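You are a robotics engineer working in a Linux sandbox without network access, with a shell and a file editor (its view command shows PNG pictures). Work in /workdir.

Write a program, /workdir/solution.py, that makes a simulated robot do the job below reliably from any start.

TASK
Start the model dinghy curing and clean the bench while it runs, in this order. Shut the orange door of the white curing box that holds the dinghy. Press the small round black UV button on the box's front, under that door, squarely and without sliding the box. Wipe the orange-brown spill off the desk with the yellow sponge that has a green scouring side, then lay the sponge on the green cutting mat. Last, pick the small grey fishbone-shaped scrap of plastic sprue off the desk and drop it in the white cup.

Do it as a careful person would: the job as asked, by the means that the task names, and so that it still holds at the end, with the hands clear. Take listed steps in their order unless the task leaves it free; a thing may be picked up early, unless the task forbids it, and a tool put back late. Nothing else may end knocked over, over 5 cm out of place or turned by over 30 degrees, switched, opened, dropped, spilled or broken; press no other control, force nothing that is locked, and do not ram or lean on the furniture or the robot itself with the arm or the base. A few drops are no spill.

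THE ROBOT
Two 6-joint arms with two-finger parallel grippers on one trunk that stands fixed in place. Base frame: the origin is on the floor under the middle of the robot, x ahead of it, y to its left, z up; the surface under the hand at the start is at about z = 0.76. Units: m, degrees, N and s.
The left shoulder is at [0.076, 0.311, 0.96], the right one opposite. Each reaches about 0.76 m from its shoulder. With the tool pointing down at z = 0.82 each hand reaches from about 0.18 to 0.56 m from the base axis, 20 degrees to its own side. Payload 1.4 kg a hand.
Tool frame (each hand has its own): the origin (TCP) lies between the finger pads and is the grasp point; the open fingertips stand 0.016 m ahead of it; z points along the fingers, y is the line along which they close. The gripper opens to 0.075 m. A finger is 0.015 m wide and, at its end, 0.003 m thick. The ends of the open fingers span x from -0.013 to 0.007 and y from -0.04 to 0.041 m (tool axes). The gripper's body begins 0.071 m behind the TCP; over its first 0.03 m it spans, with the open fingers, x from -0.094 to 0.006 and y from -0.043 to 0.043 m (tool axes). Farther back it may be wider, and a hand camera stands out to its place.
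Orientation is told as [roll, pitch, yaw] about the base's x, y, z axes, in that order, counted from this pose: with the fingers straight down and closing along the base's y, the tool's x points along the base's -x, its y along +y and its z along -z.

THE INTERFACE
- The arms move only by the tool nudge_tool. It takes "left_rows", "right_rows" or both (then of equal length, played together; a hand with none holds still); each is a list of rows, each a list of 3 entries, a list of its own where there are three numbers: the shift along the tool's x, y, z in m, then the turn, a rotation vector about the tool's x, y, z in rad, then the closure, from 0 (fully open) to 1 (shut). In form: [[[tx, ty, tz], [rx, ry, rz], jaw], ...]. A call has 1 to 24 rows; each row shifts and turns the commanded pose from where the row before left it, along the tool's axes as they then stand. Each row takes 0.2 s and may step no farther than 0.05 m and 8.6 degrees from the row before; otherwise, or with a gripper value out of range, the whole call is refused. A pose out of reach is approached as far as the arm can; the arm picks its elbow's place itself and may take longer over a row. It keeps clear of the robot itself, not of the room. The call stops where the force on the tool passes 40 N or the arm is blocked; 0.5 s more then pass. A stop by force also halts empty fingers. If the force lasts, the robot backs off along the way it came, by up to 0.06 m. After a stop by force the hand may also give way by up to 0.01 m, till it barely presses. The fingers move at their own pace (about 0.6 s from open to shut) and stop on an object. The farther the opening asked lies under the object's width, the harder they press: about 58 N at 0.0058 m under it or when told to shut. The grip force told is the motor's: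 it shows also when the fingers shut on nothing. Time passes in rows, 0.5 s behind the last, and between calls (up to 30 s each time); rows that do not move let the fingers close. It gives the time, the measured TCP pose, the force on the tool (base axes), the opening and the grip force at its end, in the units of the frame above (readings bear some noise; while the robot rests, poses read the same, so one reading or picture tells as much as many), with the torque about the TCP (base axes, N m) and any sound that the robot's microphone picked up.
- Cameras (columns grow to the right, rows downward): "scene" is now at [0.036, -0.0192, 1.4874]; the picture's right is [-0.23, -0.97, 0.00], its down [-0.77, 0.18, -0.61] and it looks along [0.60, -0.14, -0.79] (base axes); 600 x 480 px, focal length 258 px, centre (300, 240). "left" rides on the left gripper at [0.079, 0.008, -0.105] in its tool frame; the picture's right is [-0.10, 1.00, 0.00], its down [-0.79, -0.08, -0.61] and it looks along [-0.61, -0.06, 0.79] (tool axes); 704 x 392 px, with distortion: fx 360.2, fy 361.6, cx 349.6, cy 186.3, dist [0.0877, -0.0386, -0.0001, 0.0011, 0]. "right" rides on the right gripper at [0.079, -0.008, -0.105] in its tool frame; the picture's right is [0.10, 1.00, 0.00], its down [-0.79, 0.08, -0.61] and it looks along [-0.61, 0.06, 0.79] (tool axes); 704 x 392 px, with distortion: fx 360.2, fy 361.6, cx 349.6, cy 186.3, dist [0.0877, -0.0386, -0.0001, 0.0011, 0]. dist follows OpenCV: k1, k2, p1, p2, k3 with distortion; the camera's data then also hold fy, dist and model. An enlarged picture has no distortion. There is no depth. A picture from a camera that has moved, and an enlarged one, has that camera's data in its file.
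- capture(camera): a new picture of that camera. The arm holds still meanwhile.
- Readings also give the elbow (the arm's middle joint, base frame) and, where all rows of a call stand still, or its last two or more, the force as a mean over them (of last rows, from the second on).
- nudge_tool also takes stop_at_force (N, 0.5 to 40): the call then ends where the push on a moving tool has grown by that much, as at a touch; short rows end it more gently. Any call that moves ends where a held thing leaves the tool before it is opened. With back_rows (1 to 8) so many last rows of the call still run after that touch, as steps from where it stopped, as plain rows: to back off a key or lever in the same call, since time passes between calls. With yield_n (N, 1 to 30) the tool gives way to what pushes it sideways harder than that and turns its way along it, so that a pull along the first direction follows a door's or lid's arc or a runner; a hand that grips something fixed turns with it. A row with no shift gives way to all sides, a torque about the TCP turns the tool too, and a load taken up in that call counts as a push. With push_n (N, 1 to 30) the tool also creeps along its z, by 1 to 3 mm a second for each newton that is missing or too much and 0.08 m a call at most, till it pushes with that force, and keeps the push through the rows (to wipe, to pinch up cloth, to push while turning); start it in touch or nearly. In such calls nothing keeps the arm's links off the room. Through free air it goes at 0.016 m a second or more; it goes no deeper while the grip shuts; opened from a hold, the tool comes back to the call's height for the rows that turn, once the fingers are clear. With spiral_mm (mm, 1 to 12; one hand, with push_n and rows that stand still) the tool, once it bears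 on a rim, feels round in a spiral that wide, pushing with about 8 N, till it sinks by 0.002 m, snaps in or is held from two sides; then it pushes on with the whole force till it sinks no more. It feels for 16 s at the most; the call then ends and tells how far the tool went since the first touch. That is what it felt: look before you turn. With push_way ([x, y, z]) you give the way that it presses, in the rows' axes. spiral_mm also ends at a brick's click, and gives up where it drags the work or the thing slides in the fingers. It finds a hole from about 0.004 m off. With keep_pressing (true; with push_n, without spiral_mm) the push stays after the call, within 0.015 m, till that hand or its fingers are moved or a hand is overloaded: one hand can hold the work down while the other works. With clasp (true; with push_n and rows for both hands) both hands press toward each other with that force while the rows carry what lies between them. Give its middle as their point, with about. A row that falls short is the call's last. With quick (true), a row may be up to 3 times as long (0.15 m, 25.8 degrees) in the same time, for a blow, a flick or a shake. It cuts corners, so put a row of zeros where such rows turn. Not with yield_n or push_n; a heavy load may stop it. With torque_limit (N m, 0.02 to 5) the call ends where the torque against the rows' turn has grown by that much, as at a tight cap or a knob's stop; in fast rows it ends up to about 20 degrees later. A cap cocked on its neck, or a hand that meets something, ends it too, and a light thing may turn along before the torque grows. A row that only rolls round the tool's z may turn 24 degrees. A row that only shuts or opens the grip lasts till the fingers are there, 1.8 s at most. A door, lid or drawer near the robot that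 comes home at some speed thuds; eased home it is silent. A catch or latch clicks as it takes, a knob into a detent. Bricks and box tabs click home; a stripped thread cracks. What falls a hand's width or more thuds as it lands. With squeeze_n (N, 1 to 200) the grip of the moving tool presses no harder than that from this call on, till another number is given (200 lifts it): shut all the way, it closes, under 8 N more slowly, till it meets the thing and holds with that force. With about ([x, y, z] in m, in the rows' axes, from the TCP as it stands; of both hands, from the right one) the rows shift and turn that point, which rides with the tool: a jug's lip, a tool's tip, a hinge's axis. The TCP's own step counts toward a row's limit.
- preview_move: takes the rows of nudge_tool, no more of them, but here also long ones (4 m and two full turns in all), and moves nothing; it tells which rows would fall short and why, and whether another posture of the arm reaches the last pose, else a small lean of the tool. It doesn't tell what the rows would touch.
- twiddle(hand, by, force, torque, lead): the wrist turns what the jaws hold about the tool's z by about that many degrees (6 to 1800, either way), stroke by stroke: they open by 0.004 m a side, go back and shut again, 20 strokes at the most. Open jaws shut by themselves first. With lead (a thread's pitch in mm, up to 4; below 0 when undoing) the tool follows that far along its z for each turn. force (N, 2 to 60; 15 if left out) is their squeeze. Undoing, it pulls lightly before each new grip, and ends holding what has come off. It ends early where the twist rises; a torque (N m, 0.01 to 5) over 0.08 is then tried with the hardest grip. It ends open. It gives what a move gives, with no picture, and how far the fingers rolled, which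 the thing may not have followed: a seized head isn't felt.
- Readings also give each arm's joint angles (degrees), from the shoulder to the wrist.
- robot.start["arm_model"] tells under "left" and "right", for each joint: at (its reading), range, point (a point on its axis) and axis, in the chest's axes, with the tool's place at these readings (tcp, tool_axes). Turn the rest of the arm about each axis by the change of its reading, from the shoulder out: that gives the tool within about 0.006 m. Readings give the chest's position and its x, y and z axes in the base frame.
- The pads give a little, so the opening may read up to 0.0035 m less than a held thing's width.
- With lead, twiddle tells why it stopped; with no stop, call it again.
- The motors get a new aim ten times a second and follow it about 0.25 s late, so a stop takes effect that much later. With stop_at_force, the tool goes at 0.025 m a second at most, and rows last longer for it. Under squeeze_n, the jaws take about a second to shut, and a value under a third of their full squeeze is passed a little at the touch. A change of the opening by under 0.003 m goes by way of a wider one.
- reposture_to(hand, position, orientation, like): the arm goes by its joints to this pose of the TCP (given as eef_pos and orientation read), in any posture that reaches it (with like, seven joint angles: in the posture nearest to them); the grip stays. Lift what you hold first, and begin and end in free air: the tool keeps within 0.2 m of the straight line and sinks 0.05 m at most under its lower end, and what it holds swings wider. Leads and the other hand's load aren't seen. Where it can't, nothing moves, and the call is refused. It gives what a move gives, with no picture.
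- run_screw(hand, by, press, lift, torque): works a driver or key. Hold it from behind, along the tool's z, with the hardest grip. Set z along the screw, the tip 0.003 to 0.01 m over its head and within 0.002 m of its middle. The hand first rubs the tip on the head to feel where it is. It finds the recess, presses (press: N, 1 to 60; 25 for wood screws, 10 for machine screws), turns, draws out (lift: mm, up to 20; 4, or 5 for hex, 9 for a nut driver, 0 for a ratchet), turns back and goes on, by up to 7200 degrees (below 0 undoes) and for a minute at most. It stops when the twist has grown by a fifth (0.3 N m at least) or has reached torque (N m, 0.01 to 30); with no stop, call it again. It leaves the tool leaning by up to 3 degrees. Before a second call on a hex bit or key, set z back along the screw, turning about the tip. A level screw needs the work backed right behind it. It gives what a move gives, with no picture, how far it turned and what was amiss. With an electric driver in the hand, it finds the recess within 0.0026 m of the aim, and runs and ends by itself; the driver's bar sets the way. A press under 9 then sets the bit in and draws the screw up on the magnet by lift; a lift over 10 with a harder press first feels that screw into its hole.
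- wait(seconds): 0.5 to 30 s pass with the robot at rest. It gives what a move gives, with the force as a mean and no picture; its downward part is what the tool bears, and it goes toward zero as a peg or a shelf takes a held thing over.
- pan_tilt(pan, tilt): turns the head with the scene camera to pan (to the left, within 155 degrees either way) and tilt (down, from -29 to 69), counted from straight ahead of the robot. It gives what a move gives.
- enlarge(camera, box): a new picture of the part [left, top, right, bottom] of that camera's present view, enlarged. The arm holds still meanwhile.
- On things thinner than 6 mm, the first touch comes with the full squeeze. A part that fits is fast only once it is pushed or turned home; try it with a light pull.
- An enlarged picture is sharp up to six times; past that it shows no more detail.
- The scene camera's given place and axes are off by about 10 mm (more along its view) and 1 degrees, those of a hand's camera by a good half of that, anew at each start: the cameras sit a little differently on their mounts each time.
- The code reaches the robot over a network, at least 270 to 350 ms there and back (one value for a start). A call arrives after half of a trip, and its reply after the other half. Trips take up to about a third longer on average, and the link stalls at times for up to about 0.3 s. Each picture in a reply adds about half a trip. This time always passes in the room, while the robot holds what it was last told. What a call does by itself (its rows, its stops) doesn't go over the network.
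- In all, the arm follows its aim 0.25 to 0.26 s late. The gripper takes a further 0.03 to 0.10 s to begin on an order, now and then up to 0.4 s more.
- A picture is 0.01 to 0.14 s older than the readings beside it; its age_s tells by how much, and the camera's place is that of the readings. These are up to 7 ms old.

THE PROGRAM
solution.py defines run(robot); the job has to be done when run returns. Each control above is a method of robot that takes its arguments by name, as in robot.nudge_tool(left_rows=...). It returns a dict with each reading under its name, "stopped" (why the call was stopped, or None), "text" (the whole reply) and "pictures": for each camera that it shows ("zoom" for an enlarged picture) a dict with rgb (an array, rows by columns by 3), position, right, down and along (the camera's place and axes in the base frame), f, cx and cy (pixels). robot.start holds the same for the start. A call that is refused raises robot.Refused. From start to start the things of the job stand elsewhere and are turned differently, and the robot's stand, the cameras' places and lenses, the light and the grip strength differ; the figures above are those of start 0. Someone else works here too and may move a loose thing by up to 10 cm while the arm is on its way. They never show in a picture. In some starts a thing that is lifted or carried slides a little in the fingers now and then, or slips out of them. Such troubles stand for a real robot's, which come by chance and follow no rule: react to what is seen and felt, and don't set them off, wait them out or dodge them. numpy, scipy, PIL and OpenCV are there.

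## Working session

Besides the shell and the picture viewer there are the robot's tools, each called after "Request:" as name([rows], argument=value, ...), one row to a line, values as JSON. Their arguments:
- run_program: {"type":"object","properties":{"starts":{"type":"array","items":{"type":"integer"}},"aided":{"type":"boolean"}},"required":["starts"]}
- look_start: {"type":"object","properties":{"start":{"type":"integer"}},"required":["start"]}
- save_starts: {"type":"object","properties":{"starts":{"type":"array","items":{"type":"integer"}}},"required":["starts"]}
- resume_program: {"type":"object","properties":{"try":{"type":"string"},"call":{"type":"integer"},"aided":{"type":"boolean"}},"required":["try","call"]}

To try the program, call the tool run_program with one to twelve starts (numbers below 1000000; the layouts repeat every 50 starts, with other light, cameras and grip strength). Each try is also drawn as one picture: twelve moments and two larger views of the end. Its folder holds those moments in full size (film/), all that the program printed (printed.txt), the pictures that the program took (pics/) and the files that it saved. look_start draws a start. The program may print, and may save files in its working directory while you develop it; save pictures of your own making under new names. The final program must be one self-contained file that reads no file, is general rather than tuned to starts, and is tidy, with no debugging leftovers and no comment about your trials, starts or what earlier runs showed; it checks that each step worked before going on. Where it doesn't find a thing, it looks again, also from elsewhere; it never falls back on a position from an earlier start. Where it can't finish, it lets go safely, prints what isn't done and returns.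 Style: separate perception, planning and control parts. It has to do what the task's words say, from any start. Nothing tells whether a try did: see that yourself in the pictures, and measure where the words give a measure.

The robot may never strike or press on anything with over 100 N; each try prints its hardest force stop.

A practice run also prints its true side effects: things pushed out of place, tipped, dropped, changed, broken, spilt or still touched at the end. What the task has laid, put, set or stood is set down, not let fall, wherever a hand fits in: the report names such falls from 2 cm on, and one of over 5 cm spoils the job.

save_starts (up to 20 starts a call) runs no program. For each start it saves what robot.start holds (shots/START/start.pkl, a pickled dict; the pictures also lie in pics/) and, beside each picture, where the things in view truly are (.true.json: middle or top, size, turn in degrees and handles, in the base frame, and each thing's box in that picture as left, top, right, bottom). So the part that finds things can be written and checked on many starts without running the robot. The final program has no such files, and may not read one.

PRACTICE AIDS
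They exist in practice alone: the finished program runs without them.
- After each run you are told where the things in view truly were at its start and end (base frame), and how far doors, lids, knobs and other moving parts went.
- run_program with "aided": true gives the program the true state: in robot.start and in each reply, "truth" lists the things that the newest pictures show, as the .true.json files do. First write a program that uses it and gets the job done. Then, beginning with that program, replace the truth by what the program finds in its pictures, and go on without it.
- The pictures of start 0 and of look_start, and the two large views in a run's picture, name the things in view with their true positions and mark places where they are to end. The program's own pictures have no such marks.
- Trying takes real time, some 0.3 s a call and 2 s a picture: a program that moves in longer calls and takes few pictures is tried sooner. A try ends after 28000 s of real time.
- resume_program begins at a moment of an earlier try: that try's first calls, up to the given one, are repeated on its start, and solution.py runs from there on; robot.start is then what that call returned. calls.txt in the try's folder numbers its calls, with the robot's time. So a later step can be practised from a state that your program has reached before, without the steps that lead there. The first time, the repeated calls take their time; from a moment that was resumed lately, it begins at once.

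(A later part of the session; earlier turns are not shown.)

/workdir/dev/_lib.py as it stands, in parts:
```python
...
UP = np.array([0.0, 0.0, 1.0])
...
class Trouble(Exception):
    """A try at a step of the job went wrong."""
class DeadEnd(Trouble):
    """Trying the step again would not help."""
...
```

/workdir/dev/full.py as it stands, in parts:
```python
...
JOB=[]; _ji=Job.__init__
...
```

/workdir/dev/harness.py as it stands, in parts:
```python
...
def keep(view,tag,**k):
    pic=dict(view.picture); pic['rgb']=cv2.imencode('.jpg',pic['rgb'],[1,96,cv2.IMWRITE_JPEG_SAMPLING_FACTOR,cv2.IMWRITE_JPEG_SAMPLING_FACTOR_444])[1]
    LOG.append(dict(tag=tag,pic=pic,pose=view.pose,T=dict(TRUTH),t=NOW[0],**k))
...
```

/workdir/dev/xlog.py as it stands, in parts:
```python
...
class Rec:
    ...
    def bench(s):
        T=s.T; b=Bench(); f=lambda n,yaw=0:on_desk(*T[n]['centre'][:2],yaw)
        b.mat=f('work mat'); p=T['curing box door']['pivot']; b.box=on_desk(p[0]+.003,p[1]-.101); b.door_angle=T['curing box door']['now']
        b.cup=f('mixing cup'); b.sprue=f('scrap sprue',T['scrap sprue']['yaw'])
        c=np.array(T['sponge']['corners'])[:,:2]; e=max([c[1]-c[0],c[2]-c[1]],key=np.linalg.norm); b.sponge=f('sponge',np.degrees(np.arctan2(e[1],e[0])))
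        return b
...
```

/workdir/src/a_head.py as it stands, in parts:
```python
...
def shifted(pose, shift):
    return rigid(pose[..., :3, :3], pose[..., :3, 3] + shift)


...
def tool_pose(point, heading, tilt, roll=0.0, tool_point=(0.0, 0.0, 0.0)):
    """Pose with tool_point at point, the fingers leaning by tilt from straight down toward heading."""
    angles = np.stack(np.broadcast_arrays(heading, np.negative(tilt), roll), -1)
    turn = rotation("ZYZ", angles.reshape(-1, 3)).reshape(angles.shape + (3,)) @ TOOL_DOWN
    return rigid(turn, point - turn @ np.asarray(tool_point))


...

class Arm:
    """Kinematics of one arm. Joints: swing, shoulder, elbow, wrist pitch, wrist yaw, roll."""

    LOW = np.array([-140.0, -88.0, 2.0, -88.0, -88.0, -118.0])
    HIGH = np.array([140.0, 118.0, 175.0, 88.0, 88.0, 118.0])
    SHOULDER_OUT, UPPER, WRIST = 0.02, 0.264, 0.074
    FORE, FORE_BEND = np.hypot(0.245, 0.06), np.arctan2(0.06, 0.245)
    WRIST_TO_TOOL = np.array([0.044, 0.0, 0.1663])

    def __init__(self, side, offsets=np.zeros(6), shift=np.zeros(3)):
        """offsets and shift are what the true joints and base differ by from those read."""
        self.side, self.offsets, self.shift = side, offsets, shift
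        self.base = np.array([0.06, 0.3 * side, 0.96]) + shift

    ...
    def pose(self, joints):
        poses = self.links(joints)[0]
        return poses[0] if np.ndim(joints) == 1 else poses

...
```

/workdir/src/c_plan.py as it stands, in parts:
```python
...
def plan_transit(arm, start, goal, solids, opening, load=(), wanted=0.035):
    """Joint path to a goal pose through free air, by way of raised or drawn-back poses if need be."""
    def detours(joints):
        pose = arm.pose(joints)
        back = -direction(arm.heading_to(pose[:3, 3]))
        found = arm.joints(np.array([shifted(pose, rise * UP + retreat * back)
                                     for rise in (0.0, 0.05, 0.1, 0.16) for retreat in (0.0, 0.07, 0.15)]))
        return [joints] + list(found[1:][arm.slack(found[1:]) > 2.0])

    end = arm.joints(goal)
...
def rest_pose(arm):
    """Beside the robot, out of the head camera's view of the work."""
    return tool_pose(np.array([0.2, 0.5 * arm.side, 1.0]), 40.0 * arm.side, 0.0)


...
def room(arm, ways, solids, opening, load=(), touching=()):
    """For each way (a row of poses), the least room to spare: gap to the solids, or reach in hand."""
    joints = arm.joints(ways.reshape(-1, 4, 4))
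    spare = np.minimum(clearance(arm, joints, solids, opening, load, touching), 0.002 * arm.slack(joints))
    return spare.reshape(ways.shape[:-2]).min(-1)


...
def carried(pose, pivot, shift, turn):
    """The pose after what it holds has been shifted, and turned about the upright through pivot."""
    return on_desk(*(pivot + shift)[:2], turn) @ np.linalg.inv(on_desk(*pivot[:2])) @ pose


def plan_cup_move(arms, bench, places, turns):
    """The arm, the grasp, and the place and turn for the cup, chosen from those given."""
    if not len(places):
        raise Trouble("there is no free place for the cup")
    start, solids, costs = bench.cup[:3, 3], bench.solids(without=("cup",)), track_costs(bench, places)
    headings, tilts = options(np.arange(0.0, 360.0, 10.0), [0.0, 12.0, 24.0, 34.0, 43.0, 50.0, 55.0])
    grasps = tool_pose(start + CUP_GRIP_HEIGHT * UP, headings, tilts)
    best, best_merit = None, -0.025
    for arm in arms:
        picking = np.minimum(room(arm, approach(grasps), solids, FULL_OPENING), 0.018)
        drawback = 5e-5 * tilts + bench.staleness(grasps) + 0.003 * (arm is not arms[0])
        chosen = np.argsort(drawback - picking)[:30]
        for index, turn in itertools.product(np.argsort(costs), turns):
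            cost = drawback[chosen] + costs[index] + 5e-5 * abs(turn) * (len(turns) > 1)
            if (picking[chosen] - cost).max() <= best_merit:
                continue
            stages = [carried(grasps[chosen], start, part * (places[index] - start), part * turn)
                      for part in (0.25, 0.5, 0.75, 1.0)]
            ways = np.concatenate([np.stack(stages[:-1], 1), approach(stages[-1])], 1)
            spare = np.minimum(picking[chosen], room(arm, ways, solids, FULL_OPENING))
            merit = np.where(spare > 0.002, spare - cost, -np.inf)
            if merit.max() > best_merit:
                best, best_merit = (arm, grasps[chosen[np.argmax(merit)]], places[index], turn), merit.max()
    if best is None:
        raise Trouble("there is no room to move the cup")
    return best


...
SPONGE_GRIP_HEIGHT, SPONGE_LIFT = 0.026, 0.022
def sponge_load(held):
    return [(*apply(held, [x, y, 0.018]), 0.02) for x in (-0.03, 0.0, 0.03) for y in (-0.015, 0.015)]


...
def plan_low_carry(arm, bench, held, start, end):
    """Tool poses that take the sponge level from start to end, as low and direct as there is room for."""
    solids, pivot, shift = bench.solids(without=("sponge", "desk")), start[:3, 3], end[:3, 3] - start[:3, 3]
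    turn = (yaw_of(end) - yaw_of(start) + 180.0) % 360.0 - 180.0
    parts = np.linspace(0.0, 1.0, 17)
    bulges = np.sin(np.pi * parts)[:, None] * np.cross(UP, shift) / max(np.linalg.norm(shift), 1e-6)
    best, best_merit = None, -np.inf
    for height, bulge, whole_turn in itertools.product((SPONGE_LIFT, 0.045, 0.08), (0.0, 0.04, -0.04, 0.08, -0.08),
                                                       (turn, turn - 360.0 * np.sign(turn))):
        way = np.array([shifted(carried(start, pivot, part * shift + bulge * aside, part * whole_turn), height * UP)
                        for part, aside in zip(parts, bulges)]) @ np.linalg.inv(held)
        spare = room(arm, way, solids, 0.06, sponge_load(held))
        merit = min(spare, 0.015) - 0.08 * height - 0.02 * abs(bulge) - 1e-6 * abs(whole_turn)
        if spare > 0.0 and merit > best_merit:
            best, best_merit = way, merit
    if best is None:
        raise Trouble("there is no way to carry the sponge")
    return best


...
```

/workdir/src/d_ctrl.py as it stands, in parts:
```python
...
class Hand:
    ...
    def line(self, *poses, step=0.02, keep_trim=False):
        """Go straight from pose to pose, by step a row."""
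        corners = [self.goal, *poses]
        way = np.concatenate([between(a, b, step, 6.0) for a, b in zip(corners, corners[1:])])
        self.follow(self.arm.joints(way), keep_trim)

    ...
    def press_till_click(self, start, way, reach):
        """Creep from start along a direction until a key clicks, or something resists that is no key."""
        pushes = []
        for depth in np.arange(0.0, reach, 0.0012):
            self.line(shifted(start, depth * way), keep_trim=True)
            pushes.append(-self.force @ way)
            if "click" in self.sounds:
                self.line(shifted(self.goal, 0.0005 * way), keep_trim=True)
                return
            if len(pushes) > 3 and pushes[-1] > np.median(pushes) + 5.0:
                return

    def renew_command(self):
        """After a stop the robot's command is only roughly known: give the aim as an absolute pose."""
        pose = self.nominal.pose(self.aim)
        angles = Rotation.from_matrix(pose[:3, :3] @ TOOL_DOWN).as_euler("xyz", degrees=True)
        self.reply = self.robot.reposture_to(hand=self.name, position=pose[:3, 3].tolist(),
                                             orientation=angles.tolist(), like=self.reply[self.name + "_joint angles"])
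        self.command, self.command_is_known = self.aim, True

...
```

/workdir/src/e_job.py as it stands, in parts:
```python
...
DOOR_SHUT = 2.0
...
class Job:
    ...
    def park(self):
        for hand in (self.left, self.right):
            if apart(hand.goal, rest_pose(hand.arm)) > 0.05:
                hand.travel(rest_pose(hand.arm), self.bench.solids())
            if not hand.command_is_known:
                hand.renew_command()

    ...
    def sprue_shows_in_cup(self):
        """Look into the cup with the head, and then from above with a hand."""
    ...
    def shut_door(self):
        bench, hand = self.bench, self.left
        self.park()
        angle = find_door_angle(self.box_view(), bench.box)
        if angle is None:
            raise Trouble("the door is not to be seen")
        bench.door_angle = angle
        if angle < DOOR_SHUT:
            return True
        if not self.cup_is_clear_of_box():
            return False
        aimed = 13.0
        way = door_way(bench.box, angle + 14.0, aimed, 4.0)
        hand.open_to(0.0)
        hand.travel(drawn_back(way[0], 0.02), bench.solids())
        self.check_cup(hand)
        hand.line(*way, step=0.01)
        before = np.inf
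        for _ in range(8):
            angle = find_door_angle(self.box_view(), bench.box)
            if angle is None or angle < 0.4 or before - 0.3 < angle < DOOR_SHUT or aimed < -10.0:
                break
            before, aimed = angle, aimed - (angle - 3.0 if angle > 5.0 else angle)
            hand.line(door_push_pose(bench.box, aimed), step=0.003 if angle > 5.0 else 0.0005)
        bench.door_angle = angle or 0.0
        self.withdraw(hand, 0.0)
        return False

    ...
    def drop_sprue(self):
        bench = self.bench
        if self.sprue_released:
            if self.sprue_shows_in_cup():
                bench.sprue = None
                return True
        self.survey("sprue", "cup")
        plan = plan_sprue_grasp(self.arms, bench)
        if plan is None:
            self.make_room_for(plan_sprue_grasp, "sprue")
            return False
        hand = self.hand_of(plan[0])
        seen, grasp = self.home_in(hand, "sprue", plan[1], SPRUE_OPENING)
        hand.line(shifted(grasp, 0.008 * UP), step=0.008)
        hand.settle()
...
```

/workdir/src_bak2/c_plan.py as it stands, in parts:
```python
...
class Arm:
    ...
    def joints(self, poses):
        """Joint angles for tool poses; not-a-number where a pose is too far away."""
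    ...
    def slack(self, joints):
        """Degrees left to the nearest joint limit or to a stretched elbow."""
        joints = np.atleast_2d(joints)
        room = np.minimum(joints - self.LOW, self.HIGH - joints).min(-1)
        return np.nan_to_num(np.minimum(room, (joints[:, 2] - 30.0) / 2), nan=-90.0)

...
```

```bash
cd /workdir; cat dev/fake.py; echo ------; cat dev/f2.py; echo ------; cat dev/harness.py; echo -----; cat dev/full.py; cat dev/sum.sh
```

```text
"""Offline stand-in: perfect arms, true perception, person moves and slips."""
import sys,time,io,contextlib,types,traceback; sys.path.insert(0,'/workdir/dev')
from data import *
from lay import layouts
import warnings; warnings.filterwarnings('ignore')
g=lib('a_head','b_percep','c_plan','d_ctrl','e_job'); globals().update(g); M=sys.modules['lib']
B=layouts(g); NAMES=('cup','sponge','sprue'); RAD=dict(cup=.028,sponge=.056,sprue=.033)
class W: pass
def free(w,name,p,loose=0.0):
    b=w.b; x=p[:3,3]
    if x[0]<b.mat[0,3]-0.17 or x[1]>b.mat[1,3]+0.53: return False
    for n in NAMES:
        if n!=name and getattr(b,n) is not None and apart(p,getattr(b,n))<RAD[n]+RAD[name]+0.008: return False
    for s in b.solids(without=('desk','cup','sponge','stand')):
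        if s.distance((x+np.array([[0,0,.02],[0,0,.058 if name=='cup' else .02]]))).min()<RAD[name]+0.012: return False
    if len(b.spill) and np.linalg.norm(b.spill-x,axis=1).min()<RAD[name]*0.6: return False
    return True
def world(seed):
    rng=np.random.default_rng(seed); w=W(); w.rng=rng; src=B[seed%40]; b=w.b=replace(src,tried_grasps=[])
    c=b.spill.mean(0); pts=spots(c,0.06,SPILL_GRID).reshape(-1,3); b.spill=pts[np.hypot((pts[:,0]-c[0])/.04,(pts[:,1]-c[1])/.047)<1]
    if seed>=1000:
        for n in NAMES: setattr(b,n,None)
        for n in NAMES:
            for _ in range(200):
                o=B[rng.integers(40)]; p=on_desk(*((getattr(o,n)-o.mat+b.mat)[:2,3]+rng.normal(0,.008,2)),rng.uniform(-90,90))
                if free(w,n,p) and all(getattr(b,m) is None or apart(p,getattr(b,m))>0.1 for m in NAMES): break
            setattr(b,n,p)
    w.home=b.cup.copy(); w.mover=rng.choice(['cup','cup','sprue','sponge',None]) if MOVE else None; w.slip=SLIP*(rng.random()<0.5)
    w.pressed=False; w.incup=False; w.held={}; w.notes=[]; w.hits={}; w.t=0
    return w
class Robot:
    class Refused(Exception): pass
    def __init__(s,w):
        s.w=w; s.P=dict(left=tool_pose(np.array([.258,.47,1.01]),0,0),right=tool_pose(np.array([.3,-.144,1.01]),0,0)); s.gap=dict(left=.075,right=.075); s.start=s.reply('')
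    def reply(s,text):
        r=dict(stopped=None,text=text)
        for n,P in s.P.items():
            r[n+'_eef_pos']=P[:3,3].copy(); r[n+'_orientation']=Rotation.from_matrix(P[:3,:3]@TOOL_DOWN).as_euler('xyz',degrees=True); r[n+'_finger_gap']=s.gap[n]; r[n+'_force']=[0,0,0]; r[n+'_joint angles']=[0]*7
        return r
    def reposture_to(s,**k): return s.reply('')
    def nudge_tool(s,squeeze_n=None,**k):
        (key,rows),=k.items(); n=key[:-5]; w=s.w; b=w.b; text=''; arm=Arm(1 if n=='left' else -1); w.t+=1.0+0.2*len(rows); Ps=[]
        for sh,tu,jaw in rows:
            P=s.P[n]=s.P[n]@rigid(Rotation.from_rotvec(tu).as_matrix(),sh); tcp=P[:3,3]; want=.075*(1-jaw); Ps.append(P)
            if n in w.held:
                name,H=w.held[n]; X=P@H
                if want>s.gap[n] or (X[2,3]>DESK_Z+0.005 and w.rng.random()<w.slip):
                    if want<=s.gap[n]: w.notes.append('slip:'+name); w.slip*=.3
                    elif X[2,3]>DESK_Z+0.02 and name!='sprue': w.notes.append('FALL:'+name)
                    del w.held[n]; setattr(b,name,on_desk(*X[:2,3],yaw_of(X)))
                    if name=='sprue' and apart(X,b.cup)<0.02: w.incup=True; b.sprue=None
                elif name=='sponge' and X[2,3]<DESK_Z+0.001 and len(b.spill):
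                    b.spill=b.spill[(np.abs(apply(np.linalg.inv(X),b.spill)[:,:2])>SPONGE_SIZE[:2]/2).any(1)]
            elif squeeze_n:
                for name,width in (('cup',.052),('sponge',.04),('sprue',.025)):
                    X=getattr(b,name)
                    if X is not None and np.linalg.norm((X-P)[:2,3])<(0.035 if name=='sprue' else 0.015) and tcp[2]<DESK_Z+.06:
                        w.held[n]=(name,np.linalg.inv(P)@X); s.gap[n]=width; setattr(b,name,None); break
            if n not in w.held: s.gap[n]=want
            tip=apply(P,FINGERTIP); loc=apply(np.linalg.inv(door_pose(b.box,b.door_angle)),tip)
            if -0.004<loc[0]<0.02 and -0.2<loc[1]<0 and .05<loc[2]<.19 and want<.01:
                b.door_angle=max(0,b.door_angle-np.degrees((loc[0]+.004)/-loc[1]))
                if b.cup is not None and min(s_.distance(b.cup[:3,3]+[0,0,.058]) for s_ in b.solids() if s_.name=='door')<CUP_RADIUS: w.hits['door>cup']=-1
            if np.linalg.norm(tip-apply(b.box,BUTTON+[.001,0,0]))<.001 and b.door_angle<2: w.pressed=True; text='heard: click'
            if w.mover and getattr(b,w.mover) is not None and np.linalg.norm(tcp-getattr(b,w.mover)[:3,3])<0.2:
                X=getattr(b,w.mover)
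                for _ in range(30):
                    Y=on_desk(*(X[:3,3]+w.rng.uniform(.055,.095)*direction(w.rng.uniform(0,360)))[:2],yaw_of(X)+w.rng.uniform(-20,20))
                    if free(w,w.mover,Y):
                        setattr(b,w.mover,Y); w.notes.append('moved:%s%s'%(w.mover,((Y-b.box)[:2,3]*1e3).round().astype(int)))
                        if w.mover=='cup': w.home=Y if apart(X,w.home)<.03 else w.home
                        break
                w.mover=None
        J=arm.joints(np.array(Ps))
        if arm.slack(J).min()<-0.5: w.hits['reach']=arm.slack(J).min()
        for sol in b.solids(without=('desk',)):
            c,r=arm_spheres(arm,J,s.gap[n]); d=(sol.distance(c)-r)[:,FINGER_SPHERES if sol.name in('box','door','sponge') else 0:].min()
            if d<-0.002 and not (sol.name in('door','handle') and s.gap[n]<.01): w.hits[sol.name]=round(min(w.hits.get(sol.name,0),d*1e3))
        return s.reply(text)
def patch(w):
    b=w.b
    def finder(name):
        def f(view,around,reach,near=False):
            X=getattr(b,name)
            if X is None or np.abs(X[:2,3]-around[:2]).max()>reach+.004: return None
            return on_desk(*(X[:2,3]+w.rng.normal(0,.0005,2)),0 if name=='cup' else (yaw_of(X)+90)%180-90)
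        return f
    for n in NAMES: M.FINDERS[n]=M.NEAR_FINDERS[n]=finder(n)
    M.find_cup=M.trace_cup=finder('cup'); M.find_door_angle=lambda v,box: b.door_angle; M.find_button=lambda v,box: b.box
    M.read_display=lambda v,box: np.array([1.,0]) if not w.pressed else np.array([0,1.]); M.sprue_is_in_cup=lambda v,c: w.incup
    M.find_spill=lambda *a: b.spill.copy()
    M.is_wet=lambda v,p: (np.linalg.norm(p[0][:,None]-b.spill,axis=-1).min(1,initial=1)<1e-4)[None]
    Head.turn=lambda *a: None; Head.close_up=lambda *a: None; Head.eye=np.array([.03,0,1.49]); Hand.look=lambda h: None
    def fix(j): j.bench.mat,j.bench.box,j.home_direction=b.mat,b.box,HEAD_DIRECTIONS[0]
    def cal(j,h):
        for t in (-20.,20.): h.travel(overview_pose(h.arm,b.mat[:3,3],t),j.bench.solids())
        j.arms.append(h.arm)
    Job.map_fixtures=fix; Job.calibrate=cal
MOVE,SLIP=1,0.0
def one(seed):
    w=world(seed); patch(w); out=io.StringIO(); t0=time.time(); c0=(w.b.cup-w.b.box)[:2,3]
    with contextlib.redirect_stdout(out): run(Robot(w))
    b=w.b; ok=b.door_angle<2 and w.pressed and w.incup and len(b.spill)<5 and b.sponge is not None and np.abs((b.sponge-b.mat)[:2,3]).max()<.1 and b.cup is not None and apart(b.cup,w.home)<.05
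    from collections import Counter
    T=Counter(l.replace('Trouble: ','') for l in out.getvalue().splitlines() if l!='All done.')
    return seed,ok,w.notes,w.hits,dict(T),w.t,time.time()-t0,c0,b.box[:2,3]
if __name__=='__main__':
    from multiprocessing import Pool
    MOVE,SLIP=int(sys.argv[2]),float(sys.argv[3]); seeds=eval(sys.argv[1]); R=Pool(2).map(one,list(seeds),chunksize=2)
    for seed,ok,notes,hits,T,t,dt,c0,bx in R:
        if not ok or hits or any(n[0]=='F' for n in notes) or sum(T.values())>len(notes) or len(R)<6: print(seed,'ok' if ok else 'FAIL','box',bx,'cup',(c0*1e3).round(),notes,hits,T)
    print(sum(r[1] for r in R),'of',len(R),'time',np.percentile([r[5] for r in R],[50,100]).round(),'cpu',np.percentile([r[6] for r in R],[50,100]).round())
------
import sys; sys.path.insert(0,'/workdir/dev')
import fake; from fake import *
fake.MOVE=int(sys.argv[2])
def wrap(name):
    f=getattr(M,name)
    def w(*a,**k):
        try: return f(*a,**k)
        except Trouble:
            if name not in got: got[name]=(copy.deepcopy(a),k,[fr.name for fr in traceback.extract_stack()[-4:-1]])
            raise
    setattr(M,name,w)
for n in ('plan_transit','plan_low_carry','plan_cup_move'): wrap(n)
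def desc(P): return '%s head %.0f tilt %.0f'%((P[:3,3]*1e3).round(),np.degrees(np.arctan2(P[1,2],P[0,2])),np.degrees(np.arccos(-P[2,2])))
def worst(arm,J,solids,op,load=()): return sorted((round(clearance(arm,J,[s],op,load).min()*1e3),s.name) for s in solids)[:2]
for seed in eval(sys.argv[1]):
    got={}; r=one(seed); print(seed,r[1],r[2])
    for n,(a,k,st) in got.items():
        if n=='plan_transit':
            arm,start,goal,solids,op,load=a; end=arm.joints(goal)
            print('  transit',st,arm.side,desc(arm.pose(start)),worst(arm,start[None],solids,op,load),'->',desc(goal),worst(arm,end[None],solids,op,load),end.round())
        if n=='plan_low_carry':
            arm,b,held,s,e=a; so=b.solids(without=('sponge','desk'))
            for X in (s,e):
                P=shifted(X,SPONGE_LIFT*UP)@np.linalg.inv(held); print('  carry',st[-2:],arm.side,desc(P),arm.joints(P).round(),worst(arm,arm.joints(P)[None],so,.06,sponge_load(held)),'cup',b.cup[:2,3])
        if n=='plan_cup_move': print('  cup',st,(a[1].cup-a[1].box)[:2,3],len(a[2]),a[2][:1]-a[1].box[:3,3],a[3],'door',a[1].door_angle)
------


# ---- dev harness
import pickle as _pk, re as _re
np.set_printoptions(precision=4,suppress=True,linewidth=200)
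_F=open('log.txt','w')
def say(*a): print(*a,file=_F,flush=True)
LOG=[]; TRUTH={}; VERB=[False]; NOW=[0.0]
class Spy:
    def __init__(s,robot): s._r=robot; s.start=robot.start; s.Refused=robot.Refused; s.n=0; s._t(robot.start)
    def _t(s,r):
        for t in r.get('truth',[]) or []:
            if 'centre' in t: TRUTH[t['name']]=t
        NOW[0]=r.get('time_s',NOW[0])
    def __getattr__(s,k):
        f=getattr(s._r,k)
        def w(**a):
            r=f(**a); s._t(r); s.n+=1
            if k in ('nudge_tool','reposture_to'):
                extra=[l for l in r['text'].split('\n') if not l.startswith(('left_','right_','chest','head ','time_s')) and 'joints allow' not in l and l.strip()]
                if extra or r['stopped']: say('  [%d t%.1f]'%(s.n,NOW[0]),r['stopped'] or '',extra)
            return r
        return w
_send0=Hand._send
def _send(h,rows,**o):
    try: _send0(h,rows,**o)
    except Trouble: show(h,'   %d STOP'%h.robot.n); raise
def _shown(name):
    f=getattr(Hand,name)
    def w(h,*a,**k):
        n=h.robot.n
        try: return f(h,*a,**k)
        finally:
            if VERB[0] and h.robot.n>n: show(h,'   %d %s'%(h.robot.n,name[:3]))
    setattr(Hand,name,w)
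for _n in ('follow','settle','open_to','grip','renew_command'): _shown(_n)
Hand._send=_send
def show(h,tag=''):
    r=h.reply; n=h.name
    say(tag,n[0],'t%.1f'%r['time_s'],'pos',(h.pose[:3,3]*1e3).round(1),'err',((h.pose-h.goal)[:3,3]*1e3).round(1),'F',r[n+'_force'],'gap',h.opening,r[n+'_grasp_force'])
_init0=View.__init__
def _init(v,picture,pose): _init0(v,picture,pose); v.picture=picture
View.__init__=_init
def keep(view,tag,**k):
    pic=dict(view.picture); pic['rgb']=cv2.imencode('.jpg',pic['rgb'],[1,96,cv2.IMWRITE_JPEG_SAMPLING_FACTOR,cv2.IMWRITE_JPEG_SAMPLING_FACTOR_444])[1]
    LOG.append(dict(tag=tag,pic=pic,pose=view.pose,T=dict(TRUTH),t=NOW[0],**k))
_best0=best_place; SC=[0]
def best_place(*a,**k):
    r=_best0(*a,**k); SC[0]=r[1]; return r
def _wrap(name):
    f=globals()[name]
    def w(view,*a,**k):
        SC[0]=np.nan; r=f(view,*a,**k); keep(view,name,args=a,kw=k,result=r)
        txt=r if not isinstance(r,np.ndarray) else ('%s %.0f'%((r[:3,3]*1e3).round(1),yaw_of(r)) if r.shape==(4,4) else len(r))
        say(' #%d t%.0f %s%s'%(len(LOG)-1,NOW[0],name[5:],'*' if k.get('near') or name=='trace_cup' else ''),txt,'%.2f'%SC[0] if SC[0]==SC[0] else '')
        return r
    globals()[name]=w
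    if name[5:] in FINDERS: FINDERS[name[5:]]=w
for _n in [n for n in list(globals()) if n.startswith(('find_','trace_')) and n!='find_fingertips']: _wrap(_n)
NEAR_FINDERS.update(cup=trace_cup,sponge=partial(find_sponge,near=True),sprue=partial(find_sprue,near=True))
def save(job=None):
    _pk.dump(LOG,open('log.pkl','wb'))
-----
VERB[0]=True
_run0=run
def _step(name):
    f=getattr(Job,name)
    def w(j,*a,**k):
        say('==',name,'t%.0f'%NOW[0], 'call',j.head.robot.n)
        try: return f(j,*a,**k)
        except Exception as e:
            say('!! Trouble',name,e)
            if not isinstance(e,Trouble): import traceback; say(traceback.format_exc())
            raise
    setattr(Job,name,w)
for _n in ('get_ready','shut_door','press_button','put_cup_back','wipe_and_lay_sponge','drop_sprue','move_cup','let_go','aim_at_cup'): _step(_n)
_wet0=is_wet
def is_wet(view,points):
    r=_wet0(view,points)
    if len(points)==1: keep(view,'wet'); say(' #%d wet'%(len(LOG)-1),r.sum())
    return r
_rd0=read_display; _D=[]
def read_display(view,box):
    r=_rd0(view,box); _D.append(r); keep(view,'display'); say(' #%d display %.2f'%(len(LOG)-1,(r*_D[0]).sum())); return r
_sic0=sprue_is_in_cup
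def sprue_is_in_cup(view,cup):
    r=_sic0(view,cup); keep(view,'incup',cup=cup); say(' #%d incup'%(len(LOG)-1),r); return r
_open0=Hand.open_to
def _open(h,o):
    sp=h.taken_at is not None and h.opening<0.029 and len(h.load)==3
    if sp: keep(h.look(),'drop'); keep(JOB[0].head.close_up(JOB[0].bench.cup[:3,3]+0.06*UP,0.06),'drop')
    _open0(h,o)
Hand.open_to=_open
JOB=[]; _ji=Job.__init__
def _jinit(j,r): _ji(j,r); JOB.append(j)
Job.__init__=_jinit
def run(robot):
    try:
        _run0(Spy(robot)); j=JOB[0]; keep(j.head.close_up(j.bench.cup[:3,3]+0.04*UP,0.06),'end',cup=j.bench.cup)
    finally: save()
#!/bin/sh
# compact log summary of a run batch
for d in /workdir/runs/$1_start*; do
python3 - $d <<'P'
import sys,re
d=sys.argv[1]; out=[]
ab={'get_ready':'RDY','shut_door':'DOOR','press_button':'BTN','put_cup_back':'back','wipe_and_lay_sponge':'WIPE','drop_sprue':'SPR','move_cup':'mv','let_go':'LETGO','aim_at_cup':''}
for l in open(d+'/log.txt'):
    w=l.split()
    if not w: continue
    if w[0]=='==': out.append(ab.get(w[1],w[1]))
    elif w[0]=='!!' and w[2] not in('move_cup','aim_at_cup'): out.append('<<'+' '.join(w[3:])+'>>')
    elif w[0].startswith('[') : out.append('{'+re.sub(r"[\[\]']|heard: ",'',' '.join(w[2:]))[:70]+'}')
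    elif w[0][0]=='#' and w[1]=='wet': out.append('w'+w[2])
    elif w[0][0]=='#' and w[1]=='incup': out.append('in'+w[2][0])
    elif w[0][0]=='#' and len(w)>2 and w[2]=='door_angle': out.append(w[3].rstrip('0').rstrip('.'))
print(d.split('start')[1],' '.join(x for x in out if x))
P
done
```

```bash
cd /workdir; rm -rf src_bak3; cp -r src src_bak3; python3 - <<'P'
import re
def sub(path,a,b,n=1):
    s=open(path).read(); assert s.count(a)>=1,(path,a); open(path,'w').write(s.replace(a,b) if n==0 else s.replace(a,b,n))
sub('src/a_head.py','''HINGE)




class Arm''','''HINGE)


class Arm''')
sub('src/d_ctrl.py','''            if "click" in self.sounds:
                self.line(shifted(self.goal, 0.0005 * way), keep_trim=True)
                return
            if len(pushes) > 3 and pushes[-1] > np.median(pushes) + 5.0:
                return
''','''            if "click" in self.sounds:
                return self._press_home(way, np.median(pushes) + 4.0)
            if len(pushes) > 3 and pushes[-1] > np.median(pushes) + 5.0:
                return

    def _press_home(self, way, most_push):
        """Take a key a little beyond its click, but no harder than that."""
        at_click = self.pose[:3, 3]
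        for _ in range(3):
            self.line(shifted(self.goal, 0.0006 * way), keep_trim=True)
            if (self.pose[:3, 3] - at_click) @ way > 0.0005 or -self.force @ way > most_push:
                return
''')
sub('src/c_plan.py','''    return tool_pose(np.array([0.2, 0.5 * arm.side, 1.0]), 40.0 * arm.side, 0.0)
''','''    return arm.pose(np.array([55.0 * arm.side, -2.0, 98.0, 72.0, 0.0, 0.0]))
''')
sub('dev/full.py',"j=JOB[0]; keep(","j=JOB[0]; j.bench.cup is None or keep(")
P
export OMP_NUM_THREADS=1 OPENBLAS_NUM_THREADS=1; python3 dev/f2.py '[1016,1020,13,120,1049,1120,1121,126,48,101,61,1080]' 1 2>&1 | cut -c1-260; echo; python3 dev/f2.py '[1016,1020,1049,1120,1121,1080]' 0 2>&1 | cut -c1-260
```

```text
1016 True ['moved:sprue[-369  103]']
  transit ['move_cup', 'home_in', 'travel'] 1 [ 214.  519. 1014.] head 55 tilt 12 [(155, 'stand'), (237, 'desk')] -> [545.  27. 841.] head 30 tilt 50 [(13, 'door'), (25, 'handle')] [-39.  56.  61.  40.  46.  59.]
1020 True ['moved:sprue[-206  -56]']
  transit ['move_cup', 'home_in', 'travel'] 1 [ 214.  519. 1014.] head 55 tilt 12 [(155, 'stand'), (237, 'desk')] -> [491.  83. 872.] head -50 tilt 12 [(16, 'door'), (32, 'handle')] [-27.  51.  55.  63.  -5. -22.]
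13 True []
  carry ['wipe_and_lay_sponge', 'carry_sponge'] 1 [399. 103. 811.] head -140 tilt 20 [-18.  50.  79.  62. -17.  56.] [(37, 'cup'), (50, 'handle')] cup [0.47   0.0148]
  carry ['wipe_and_lay_sponge', 'carry_sponge'] 1 [409. -99. 811.] head 20 tilt 20 [ -59.   62.   55.   59.   20. -101.] [(49, 'cup'), (128, 'stand')] cup [0.47   0.0148]
120 True ['moved:cup[-109  -96]']
  carry ['wipe_and_lay_sponge', 'carry_sponge'] -1 [513. -47. 808.] head 108 tilt 28 [ 16.  67.  49.  64.  28. -88.] [(34, 'cup'), (125, 'handle')] cup [0.5909 0.024 ]
  carry ['wipe_and_lay_sponge', 'carry_sponge'] -1 [426. 122. 808.] head -15 tilt 28 [ 61.  67.  50.  56. -27. 106.] [(112, 'cup'), (122, 'stand')] cup [0.5909 0.024 ]
1049 True []
  carry ['wipe_and_lay_sponge', 'carry_sponge'] -1 [327. -23. 808.] head -8 tilt 28 [ 63.  28. 123.  19. -26. 112.] [(35, 'stand'), (194, 'cup')] cup [ 0.5958 -0.0717]
  carry ['wipe_and_lay_sponge', 'carry_sponge'] -1 [392. 128. 808.] head 120 tilt 28 [  40.   65.   54.   56.   28. -101.] [(84, 'handle'), (111, 'door')] cup [ 0.5958 -0.0717]
1120 True []
  cup ['attempt', 'put_cup_back', 'move_cup'] [-0.048  -0.1655] 1 [[-0.0474 -0.0609  0.    ]] (np.float64(-3.634681191874041e-14),) door 0
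1121 True ['moved:sprue[-233  117]']
  cup ['attempt', 'put_cup_back', 'move_cup'] [-0.0487 -0.1511] 1 [[-0.0784 -0.0909  0.    ]] (np.float64(29.999999999999996),) door 0
126 True ['moved:cup[-64 -69]']
  cup ['attempt', 'put_cup_back', 'move_cup'] [-0.0492 -0.1585] 1 [[-0.0645 -0.0694  0.    ]] (np.float64(29.999999999999947),) door 0
48 False ['moved:cup[-62 -13]']
  cup ['shut_door', 'cup_is_clear_of_box', 'move_cup'] [-0.0618 -0.0133] 36 [[-0.2718  0.0317  0.    ]] (0.0, -30.0, 30.0, -60.0, 60.0) door 50.0
101 False ['moved:cup[-71 -29]']
  cup ['shut_door', 'cup_is_clear_of_box', 'move_cup'] [-0.0705 -0.0301] 43 [[-0.2955  0.0449  0.    ]] (0.0, -30.0, 30.0, -60.0, 60.0) door 50.0
61 False ['moved:sprue[-77 -33]']
1080 False ['moved:cup[ -90 -213]']

1016 True []
  transit ['move_cup', 'home_in', 'travel'] 1 [ 214.  519. 1014.] head 55 tilt 12 [(155, 'stand'), (237, 'desk')] -> [545.  27. 841.] head 30 tilt 50 [(13, 'door'), (25, 'handle')] [-39.  56.  61.  40.  46.  59.]
1020 True []
  transit ['move_cup', 'home_in', 'travel'] 1 [ 214.  519. 1014.] head 55 tilt 12 [(155, 'stand'), (237, 'desk')] -> [491.  83. 872.] head -50 tilt 12 [(16, 'door'), (32, 'handle')] [-27.  51.  55.  63.  -5. -22.]
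1049 True []
  carry ['wipe_and_lay_sponge', 'carry_sponge'] -1 [327. -23. 808.] head -8 tilt 28 [ 63.  28. 123.  19. -26. 112.] [(35, 'stand'), (194, 'cup')] cup [ 0.5958 -0.0717]
  carry ['wipe_and_lay_sponge', 'carry_sponge'] -1 [392. 128. 808.] head 120 tilt 28 [  40.   65.   54.   56.   28. -101.] [(84, 'handle'), (111, 'door')] cup [ 0.5958 -0.0717]
1120 True []
  cup ['attempt', 'put_cup_back', 'move_cup'] [-0.048  -0.1655] 1 [[-0.0474 -0.0609  0.    ]] (np.float64(-3.634681191874041e-14),) door 0
1121 True []
  cup ['attempt', 'put_cup_back', 'move_cup'] [-0.0474 -0.1514] 1 [[-0.0784 -0.0909  0.    ]] (np.float64(29.999999999999996),) door 0
1080 False []
```

```bash
cd /workdir; python3 - <<'P'
def sub(path,a,b,n=1):
    s=open(path).read(); assert s.count(a)>=1,(path,a); open(path,'w').write(s.replace(a,b) if n==0 else s.replace(a,b,n))
sub('src/c_plan.py','''        found = arm.joints(np.array([shifted(pose, rise * UP + retreat * back)
                                     for rise in (0.0, 0.05, 0.1, 0.16) for retreat in (0.0, 0.07, 0.15)]))
        return [joints] + list(found[1:][arm.slack(found[1:]) > 2.0])
''','''        shifts = [rise * UP + retreat * back for rise in (0.0, 0.05, 0.1, 0.16) for retreat in (0.0, 0.07, 0.15)]
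        shifts += [rise * UP + 0.1 * back + aside * np.cross(UP, back) for rise in (0.03, 0.12) for aside in (-0.1, 0.1)]
        found = arm.joints(shifted(pose, np.array(shifts[1:])))
        return [joints] + list(found[arm.slack(found) > 2.0])
''')
sub('src/c_plan.py','by way of raised or drawn-back poses if need be','by way of poses above, behind or beside its ends if need be')
sub('src/c_plan.py','''    parts = np.linspace(0.0, 1.0, 17)
    bulges = np.sin(np.pi * parts)[:, None] * np.cross(UP, shift) / max(np.linalg.norm(shift), 1e-6)
    best, best_merit = None, -np.inf
    for height, bulge, whole_turn in itertools.product((SPONGE_LIFT, 0.045, 0.08), (0.0, 0.04, -0.04, 0.08, -0.08),
                                                       (turn, turn - 360.0 * np.sign(turn))):
        way = np.array([shifted(carried(start, pivot, part * shift + bulge * aside, part * whole_turn), height * UP)
                        for part, aside in zip(parts, bulges)]) @ np.linalg.inv(held)
        spare = room(arm, way, solids, 0.06, sponge_load(held))
        merit = min(spare, 0.015) - 0.08 * height - 0.02 * abs(bulge) - 1e-6 * abs(whole_turn)
        if spare > 0.0 and merit > best_merit:
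            best, best_merit = way, merit
''','''    steady = np.linspace(0.0, 1.0, 17)
    early, late = np.minimum(2 * steady, 1.0), np.maximum(2 * steady - 1, 0.0)
    aside = np.cross(UP, shift) / max(np.linalg.norm(shift), 1e-6)
    best, best_merit = None, -np.inf
    for (shifting, turning), height, bulge, whole_turn in itertools.product(
            ((steady, steady), (late, early), (early, late)), (SPONGE_LIFT, 0.045, 0.08),
            (0.0, 0.04, -0.04, 0.08, -0.08), (turn, turn - 360.0 * np.sign(turn))):
        cost = 0.08 * height + 0.02 * abs(bulge) + 1e-6 * abs(whole_turn) + 0.001 * (shifting is not steady)
        if 0.015 - cost <= best_merit:
            continue
        shifts = np.outer(shifting, shift) + np.outer(bulge * np.sin(np.pi * shifting), aside)
        sponges = np.array([carried(start, pivot, *stage) for stage in zip(shifts, turning * whole_turn)])
        way = shifted(sponges, height * UP) @ np.linalg.inv(held)
        spare = min(room(arm, way, solids, 0.06, sponge_load(held)), 0.015)
        if spare > 0.0 and spare - cost > best_merit:
            best, best_merit = way, spare - cost
''')
sub('src/c_plan.py','raise Trouble("there is no free place for the cup")','raise DeadEnd("there is no free place for the cup")')
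sub('src/c_plan.py','raise Trouble("there is no room to move the cup")','raise DeadEnd("there is no room to move the cup")')
sub('src/e_job.py','''        bench, hand = self.bench, self.left
        self.park()
        display = ''','''        bench, hand = self.bench, self.left
        if bench.door_angle >= DOOR_SHUT:
            raise DeadEnd("the UV light is not to be started with the door open")
        self.park()
        display = ''')
sub('src/e_job.py','''        if self.sprue_released:
            if self.sprue_shows_in_cup():
                bench.sprue = None
                return True
''','''        if self.sprue_released and self.sprue_shows_in_cup():
            bench.sprue = None
            return True
''')
P
export OMP_NUM_THREADS=1 OPENBLAS_NUM_THREADS=1; python3 dev/f2.py '[1016,1020,13,120,1049,1120,1121,126]' 1 2>&1 | cut -c1-260; echo; time python3 dev/fake.py 'range(160)' 1 0.02 2>&1 | cut -c1-300 | tail -40
```

```text
1016 True ['moved:sprue[-280   85]']
1020 True ['moved:sprue[-241   95]']
13 True []
  carry ['wipe_and_lay_sponge', 'carry_sponge'] 1 [399. 103. 811.] head -140 tilt 20 [-18.  50.  79.  62. -17.  56.] [(37, 'cup'), (50, 'handle')] cup [0.47   0.0148]
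  carry ['wipe_and_lay_sponge', 'carry_sponge'] 1 [409. -99. 811.] head 20 tilt 20 [ -59.   62.   55.   59.   20. -101.] [(49, 'cup'), (128, 'stand')] cup [0.47   0.0148]
120 True ['moved:cup[-109  -96]']
  carry ['wipe_and_lay_sponge', 'carry_sponge'] -1 [513. -47. 808.] head 108 tilt 28 [ 16.  67.  49.  64.  28. -88.] [(34, 'cup'), (125, 'handle')] cup [0.5909 0.024 ]
  carry ['wipe_and_lay_sponge', 'carry_sponge'] -1 [426. 122. 808.] head -15 tilt 28 [ 61.  67.  50.  56. -27. 106.] [(112, 'cup'), (122, 'stand')] cup [0.5909 0.024 ]
1049 True []
  carry ['wipe_and_lay_sponge', 'carry_sponge'] -1 [327. -23. 808.] head -8 tilt 28 [ 63.  28. 123.  19. -26. 112.] [(35, 'stand'), (194, 'cup')] cup [ 0.5958 -0.0717]
  carry ['wipe_and_lay_sponge', 'carry_sponge'] -1 [392. 128. 808.] head 120 tilt 28 [  40.   65.   54.   56.   28. -101.] [(84, 'handle'), (111, 'door')] cup [ 0.5958 -0.0717]
1120 True []
  cup ['attempt', 'put_cup_back', 'move_cup'] [-0.048  -0.1655] 1 [[-0.0474 -0.0609  0.    ]] (np.float64(-3.634681191874041e-14),) door 0
1121 True ['moved:sprue[-233  117]']
  cup ['attempt', 'put_cup_back', 'move_cup'] [-0.0487 -0.1511] 1 [[-0.0784 -0.0909  0.    ]] (np.float64(29.999999999999996),) door 0
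126 True ['moved:cup[-64 -69]']
  cup ['attempt', 'put_cup_back', 'move_cup'] [-0.0492 -0.1585] 1 [[-0.0645 -0.0694  0.    ]] (np.float64(29.999999999999986),) door 0

2 ok box [0.65 0.17] cup [-147.  -59.] ['slip:cup', 'slip:sponge'] {'cup': -19} {'the right hand has lost what it held': 1, 'the left hand has lost what it held': 1}
3 ok box [0.65 0.17] cup [-139. -169.] ['slip:cup', 'slip:sprue'] {'cup': -21} {'the left hand has lost what it held': 2}
6 ok box [0.65 0.17] cup [ -48. -129.] ['slip:cup', 'moved:sprue[-370   22]'] {'cup': -20} {'the right hand has lost what it held': 1}
9 ok box [0.65 0.17] cup [-192. -141.] ['slip:cup', 'moved:sprue[-165   43]'] {'cup': -25} {'the left hand has lost what it held': 1}
13 ok box [0.65 0.22] cup [-180. -205.] [] {} {'there is no way to carry the sponge': 1}
20 ok box [0.65 0.17] cup [ -70. -166.] ['slip:cup'] {'cup': -26} {'the left hand has lost what it held': 1}
25 ok box [0.7  0.17] cup [-58. -70.] ['moved:sprue[-225  123]', 'slip:cup'] {'cup': -18} {'the left hand has lost what it held': 1}
26 ok box [0.6  0.12] cup [-111.  -78.] ['slip:cup'] {'cup': -19} {'the left hand has lost what it held': 1}
27 ok box [0.65 0.12] cup [-187.  -74.] ['moved:cup[-124  -97]', 'slip:cup', 'slip:cup'] {'cup': -23} {'the cup is not where it was': 1, 'the right hand has lost what it held': 1, 'the left hand has lost what it held': 1}
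31 ok box [0.65 0.17] cup [-188.  -95.] ['slip:cup', 'moved:sprue[-274   16]', 'slip:sponge', 'slip:sprue'] {'cup': -21} {'the left hand has lost what it held': 3}
38 ok box [0.65 0.17] cup [ -28. -160.] ['moved:cup[ -87 -121]', 'slip:cup'] {'cup': -20} {'the cup has been moved': 1, 'the right hand has lost what it held': 1}
43 ok box [0.65 0.17] cup [-139. -169.] ['moved:sprue[-266   19]', 'slip:cup', 'slip:sprue'] {'cup': -21} {'the left hand has lost what it held': 2}
48 FAIL box [0.7  0.22] cup [-83. -96.] ['moved:cup[-62 -13]'] {} {'the cup is not where it was': 1, 'there is no room to move the cup': 1, 'the UV light is not to be started with the door open': 1, 'Not done: shut the door; press the UV button': 1}
51 ok box [0.65 0.12] cup [ -95. -202.] ['moved:cup[ -46 -131]', 'slip:sponge', 'slip:sponge', 'slip:sprue'] {} {'the cup is not where it was': 1, 'the right hand has lost what it held': 2, 'the left hand has lost what it held': 1, 'not found: sprue': 1, 'Not done: drop the sprue in the cup': 1}
60 ok box [0.65 0.17] cup [ -70. -166.] ['moved:cup[-100 -102]', 'slip:cup', 'slip:sprue'] {'cup': -24} {'the cup is not where it was': 1, 'the right hand has lost what it held': 1, 'the left hand has lost what it held': 1, 'not found: sprue': 1, 'Not done: drop the sprue in the cup': 1}
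61 FAIL box [0.7  0.17] cup [ -86. -122.] ['moved:sprue[-77 -33]'] {} {'the sprue is out of reach': 1, 'Not done: drop the sprue in the cup': 1}
67 ok box [0.65 0.12] cup [-187.  -74.] ['moved:sponge[-314 -199]', 'slip:cup'] {'cup': -21} {'the left hand has lost what it held': 1}
73 ok box [0.7  0.22] cup [-118. -133.] ['slip:cup', 'slip:sponge'] {'cup': -20} {'the left hand has lost what it held': 2}
75 ok box [0.65 0.17] cup [ -91. -122.] ['moved:sponge[-300 -128]', 'slip:cup'] {'cup': -19} {'the left hand has lost what it held': 1}
85 FAIL box [0.7  0.22] cup [ -52. -219.] ['moved:sponge[-153 -133]', 'slip:sprue'] {} {'the left hand has lost what it held': 1, 'the sprue is out of reach': 1, 'Not done: drop the sprue in the cup': 1}
101 FAIL box [0.7  0.17] cup [ -86. -122.] ['moved:cup[-71 -29]'] {} {'the cup is not where it was': 1, 'there is no room to move the cup': 1, 'the UV light is not to be started with the door open': 1, 'the sprue is out of reach': 1, 'Not done: shut the door; press the UV button; drop the sprue in t
106 ok box [0.6  0.12] cup [-111.  -78.] ['moved:sprue[-161  123]', 'slip:cup'] {'cup': -19} {'the right hand has lost what it held': 1}
114 ok box [0.6  0.17] cup [-137. -100.] ['moved:cup[-67 -43]', 'slip:cup', 'slip:cup'] {'cup': -20} {'the cup is not where it was': 1, 'the right hand has lost what it held': 1, 'the left hand has lost what it held': 1}
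120 ok box [0.7  0.12] cup [ -67. -157.] ['moved:cup[-109  -96]', 'slip:cup'] {'cup': -20} {'the cup is not where it was': 1, 'the right hand has lost what it held': 1, 'there is no way to carry the sponge': 1}
126 ok box [0.65 0.17] cup [ -48. -129.] ['moved:cup[-64 -69]'] {} {'the cup is not where it was': 1, 'there is no room to move the cup': 1}
128 ok box [0.7  0.22] cup [-83. -96.] ['moved:sponge[-244 -206]', 'slip:cup'] {'sponge': -6, 'cup': -19} {'the left hand has lost what it held': 1}
135 ok box [0.65 0.22] cup [-170. -129.] ['moved:sprue[-115  125]', 'slip:cup'] {'cup': -21} {'the left hand has lost what it held': 1}
151 ok box [0.65 0.17] cup [-188.  -95.] ['moved:sponge[-297 -194]', 'slip:cup', 'slip:sprue'] {'cup': -25} {'the left hand has lost what it held': 2}
156 ok box [0.7  0.17] cup [-225. -151.] ['slip:cup'] {'cup': -21} {'the left hand has lost what it held': 1}
156 of 160 time [234. 322.] cpu [2. 7.]
real	2m22.166s
user	4m34.593s
sys	0m1.930s
```

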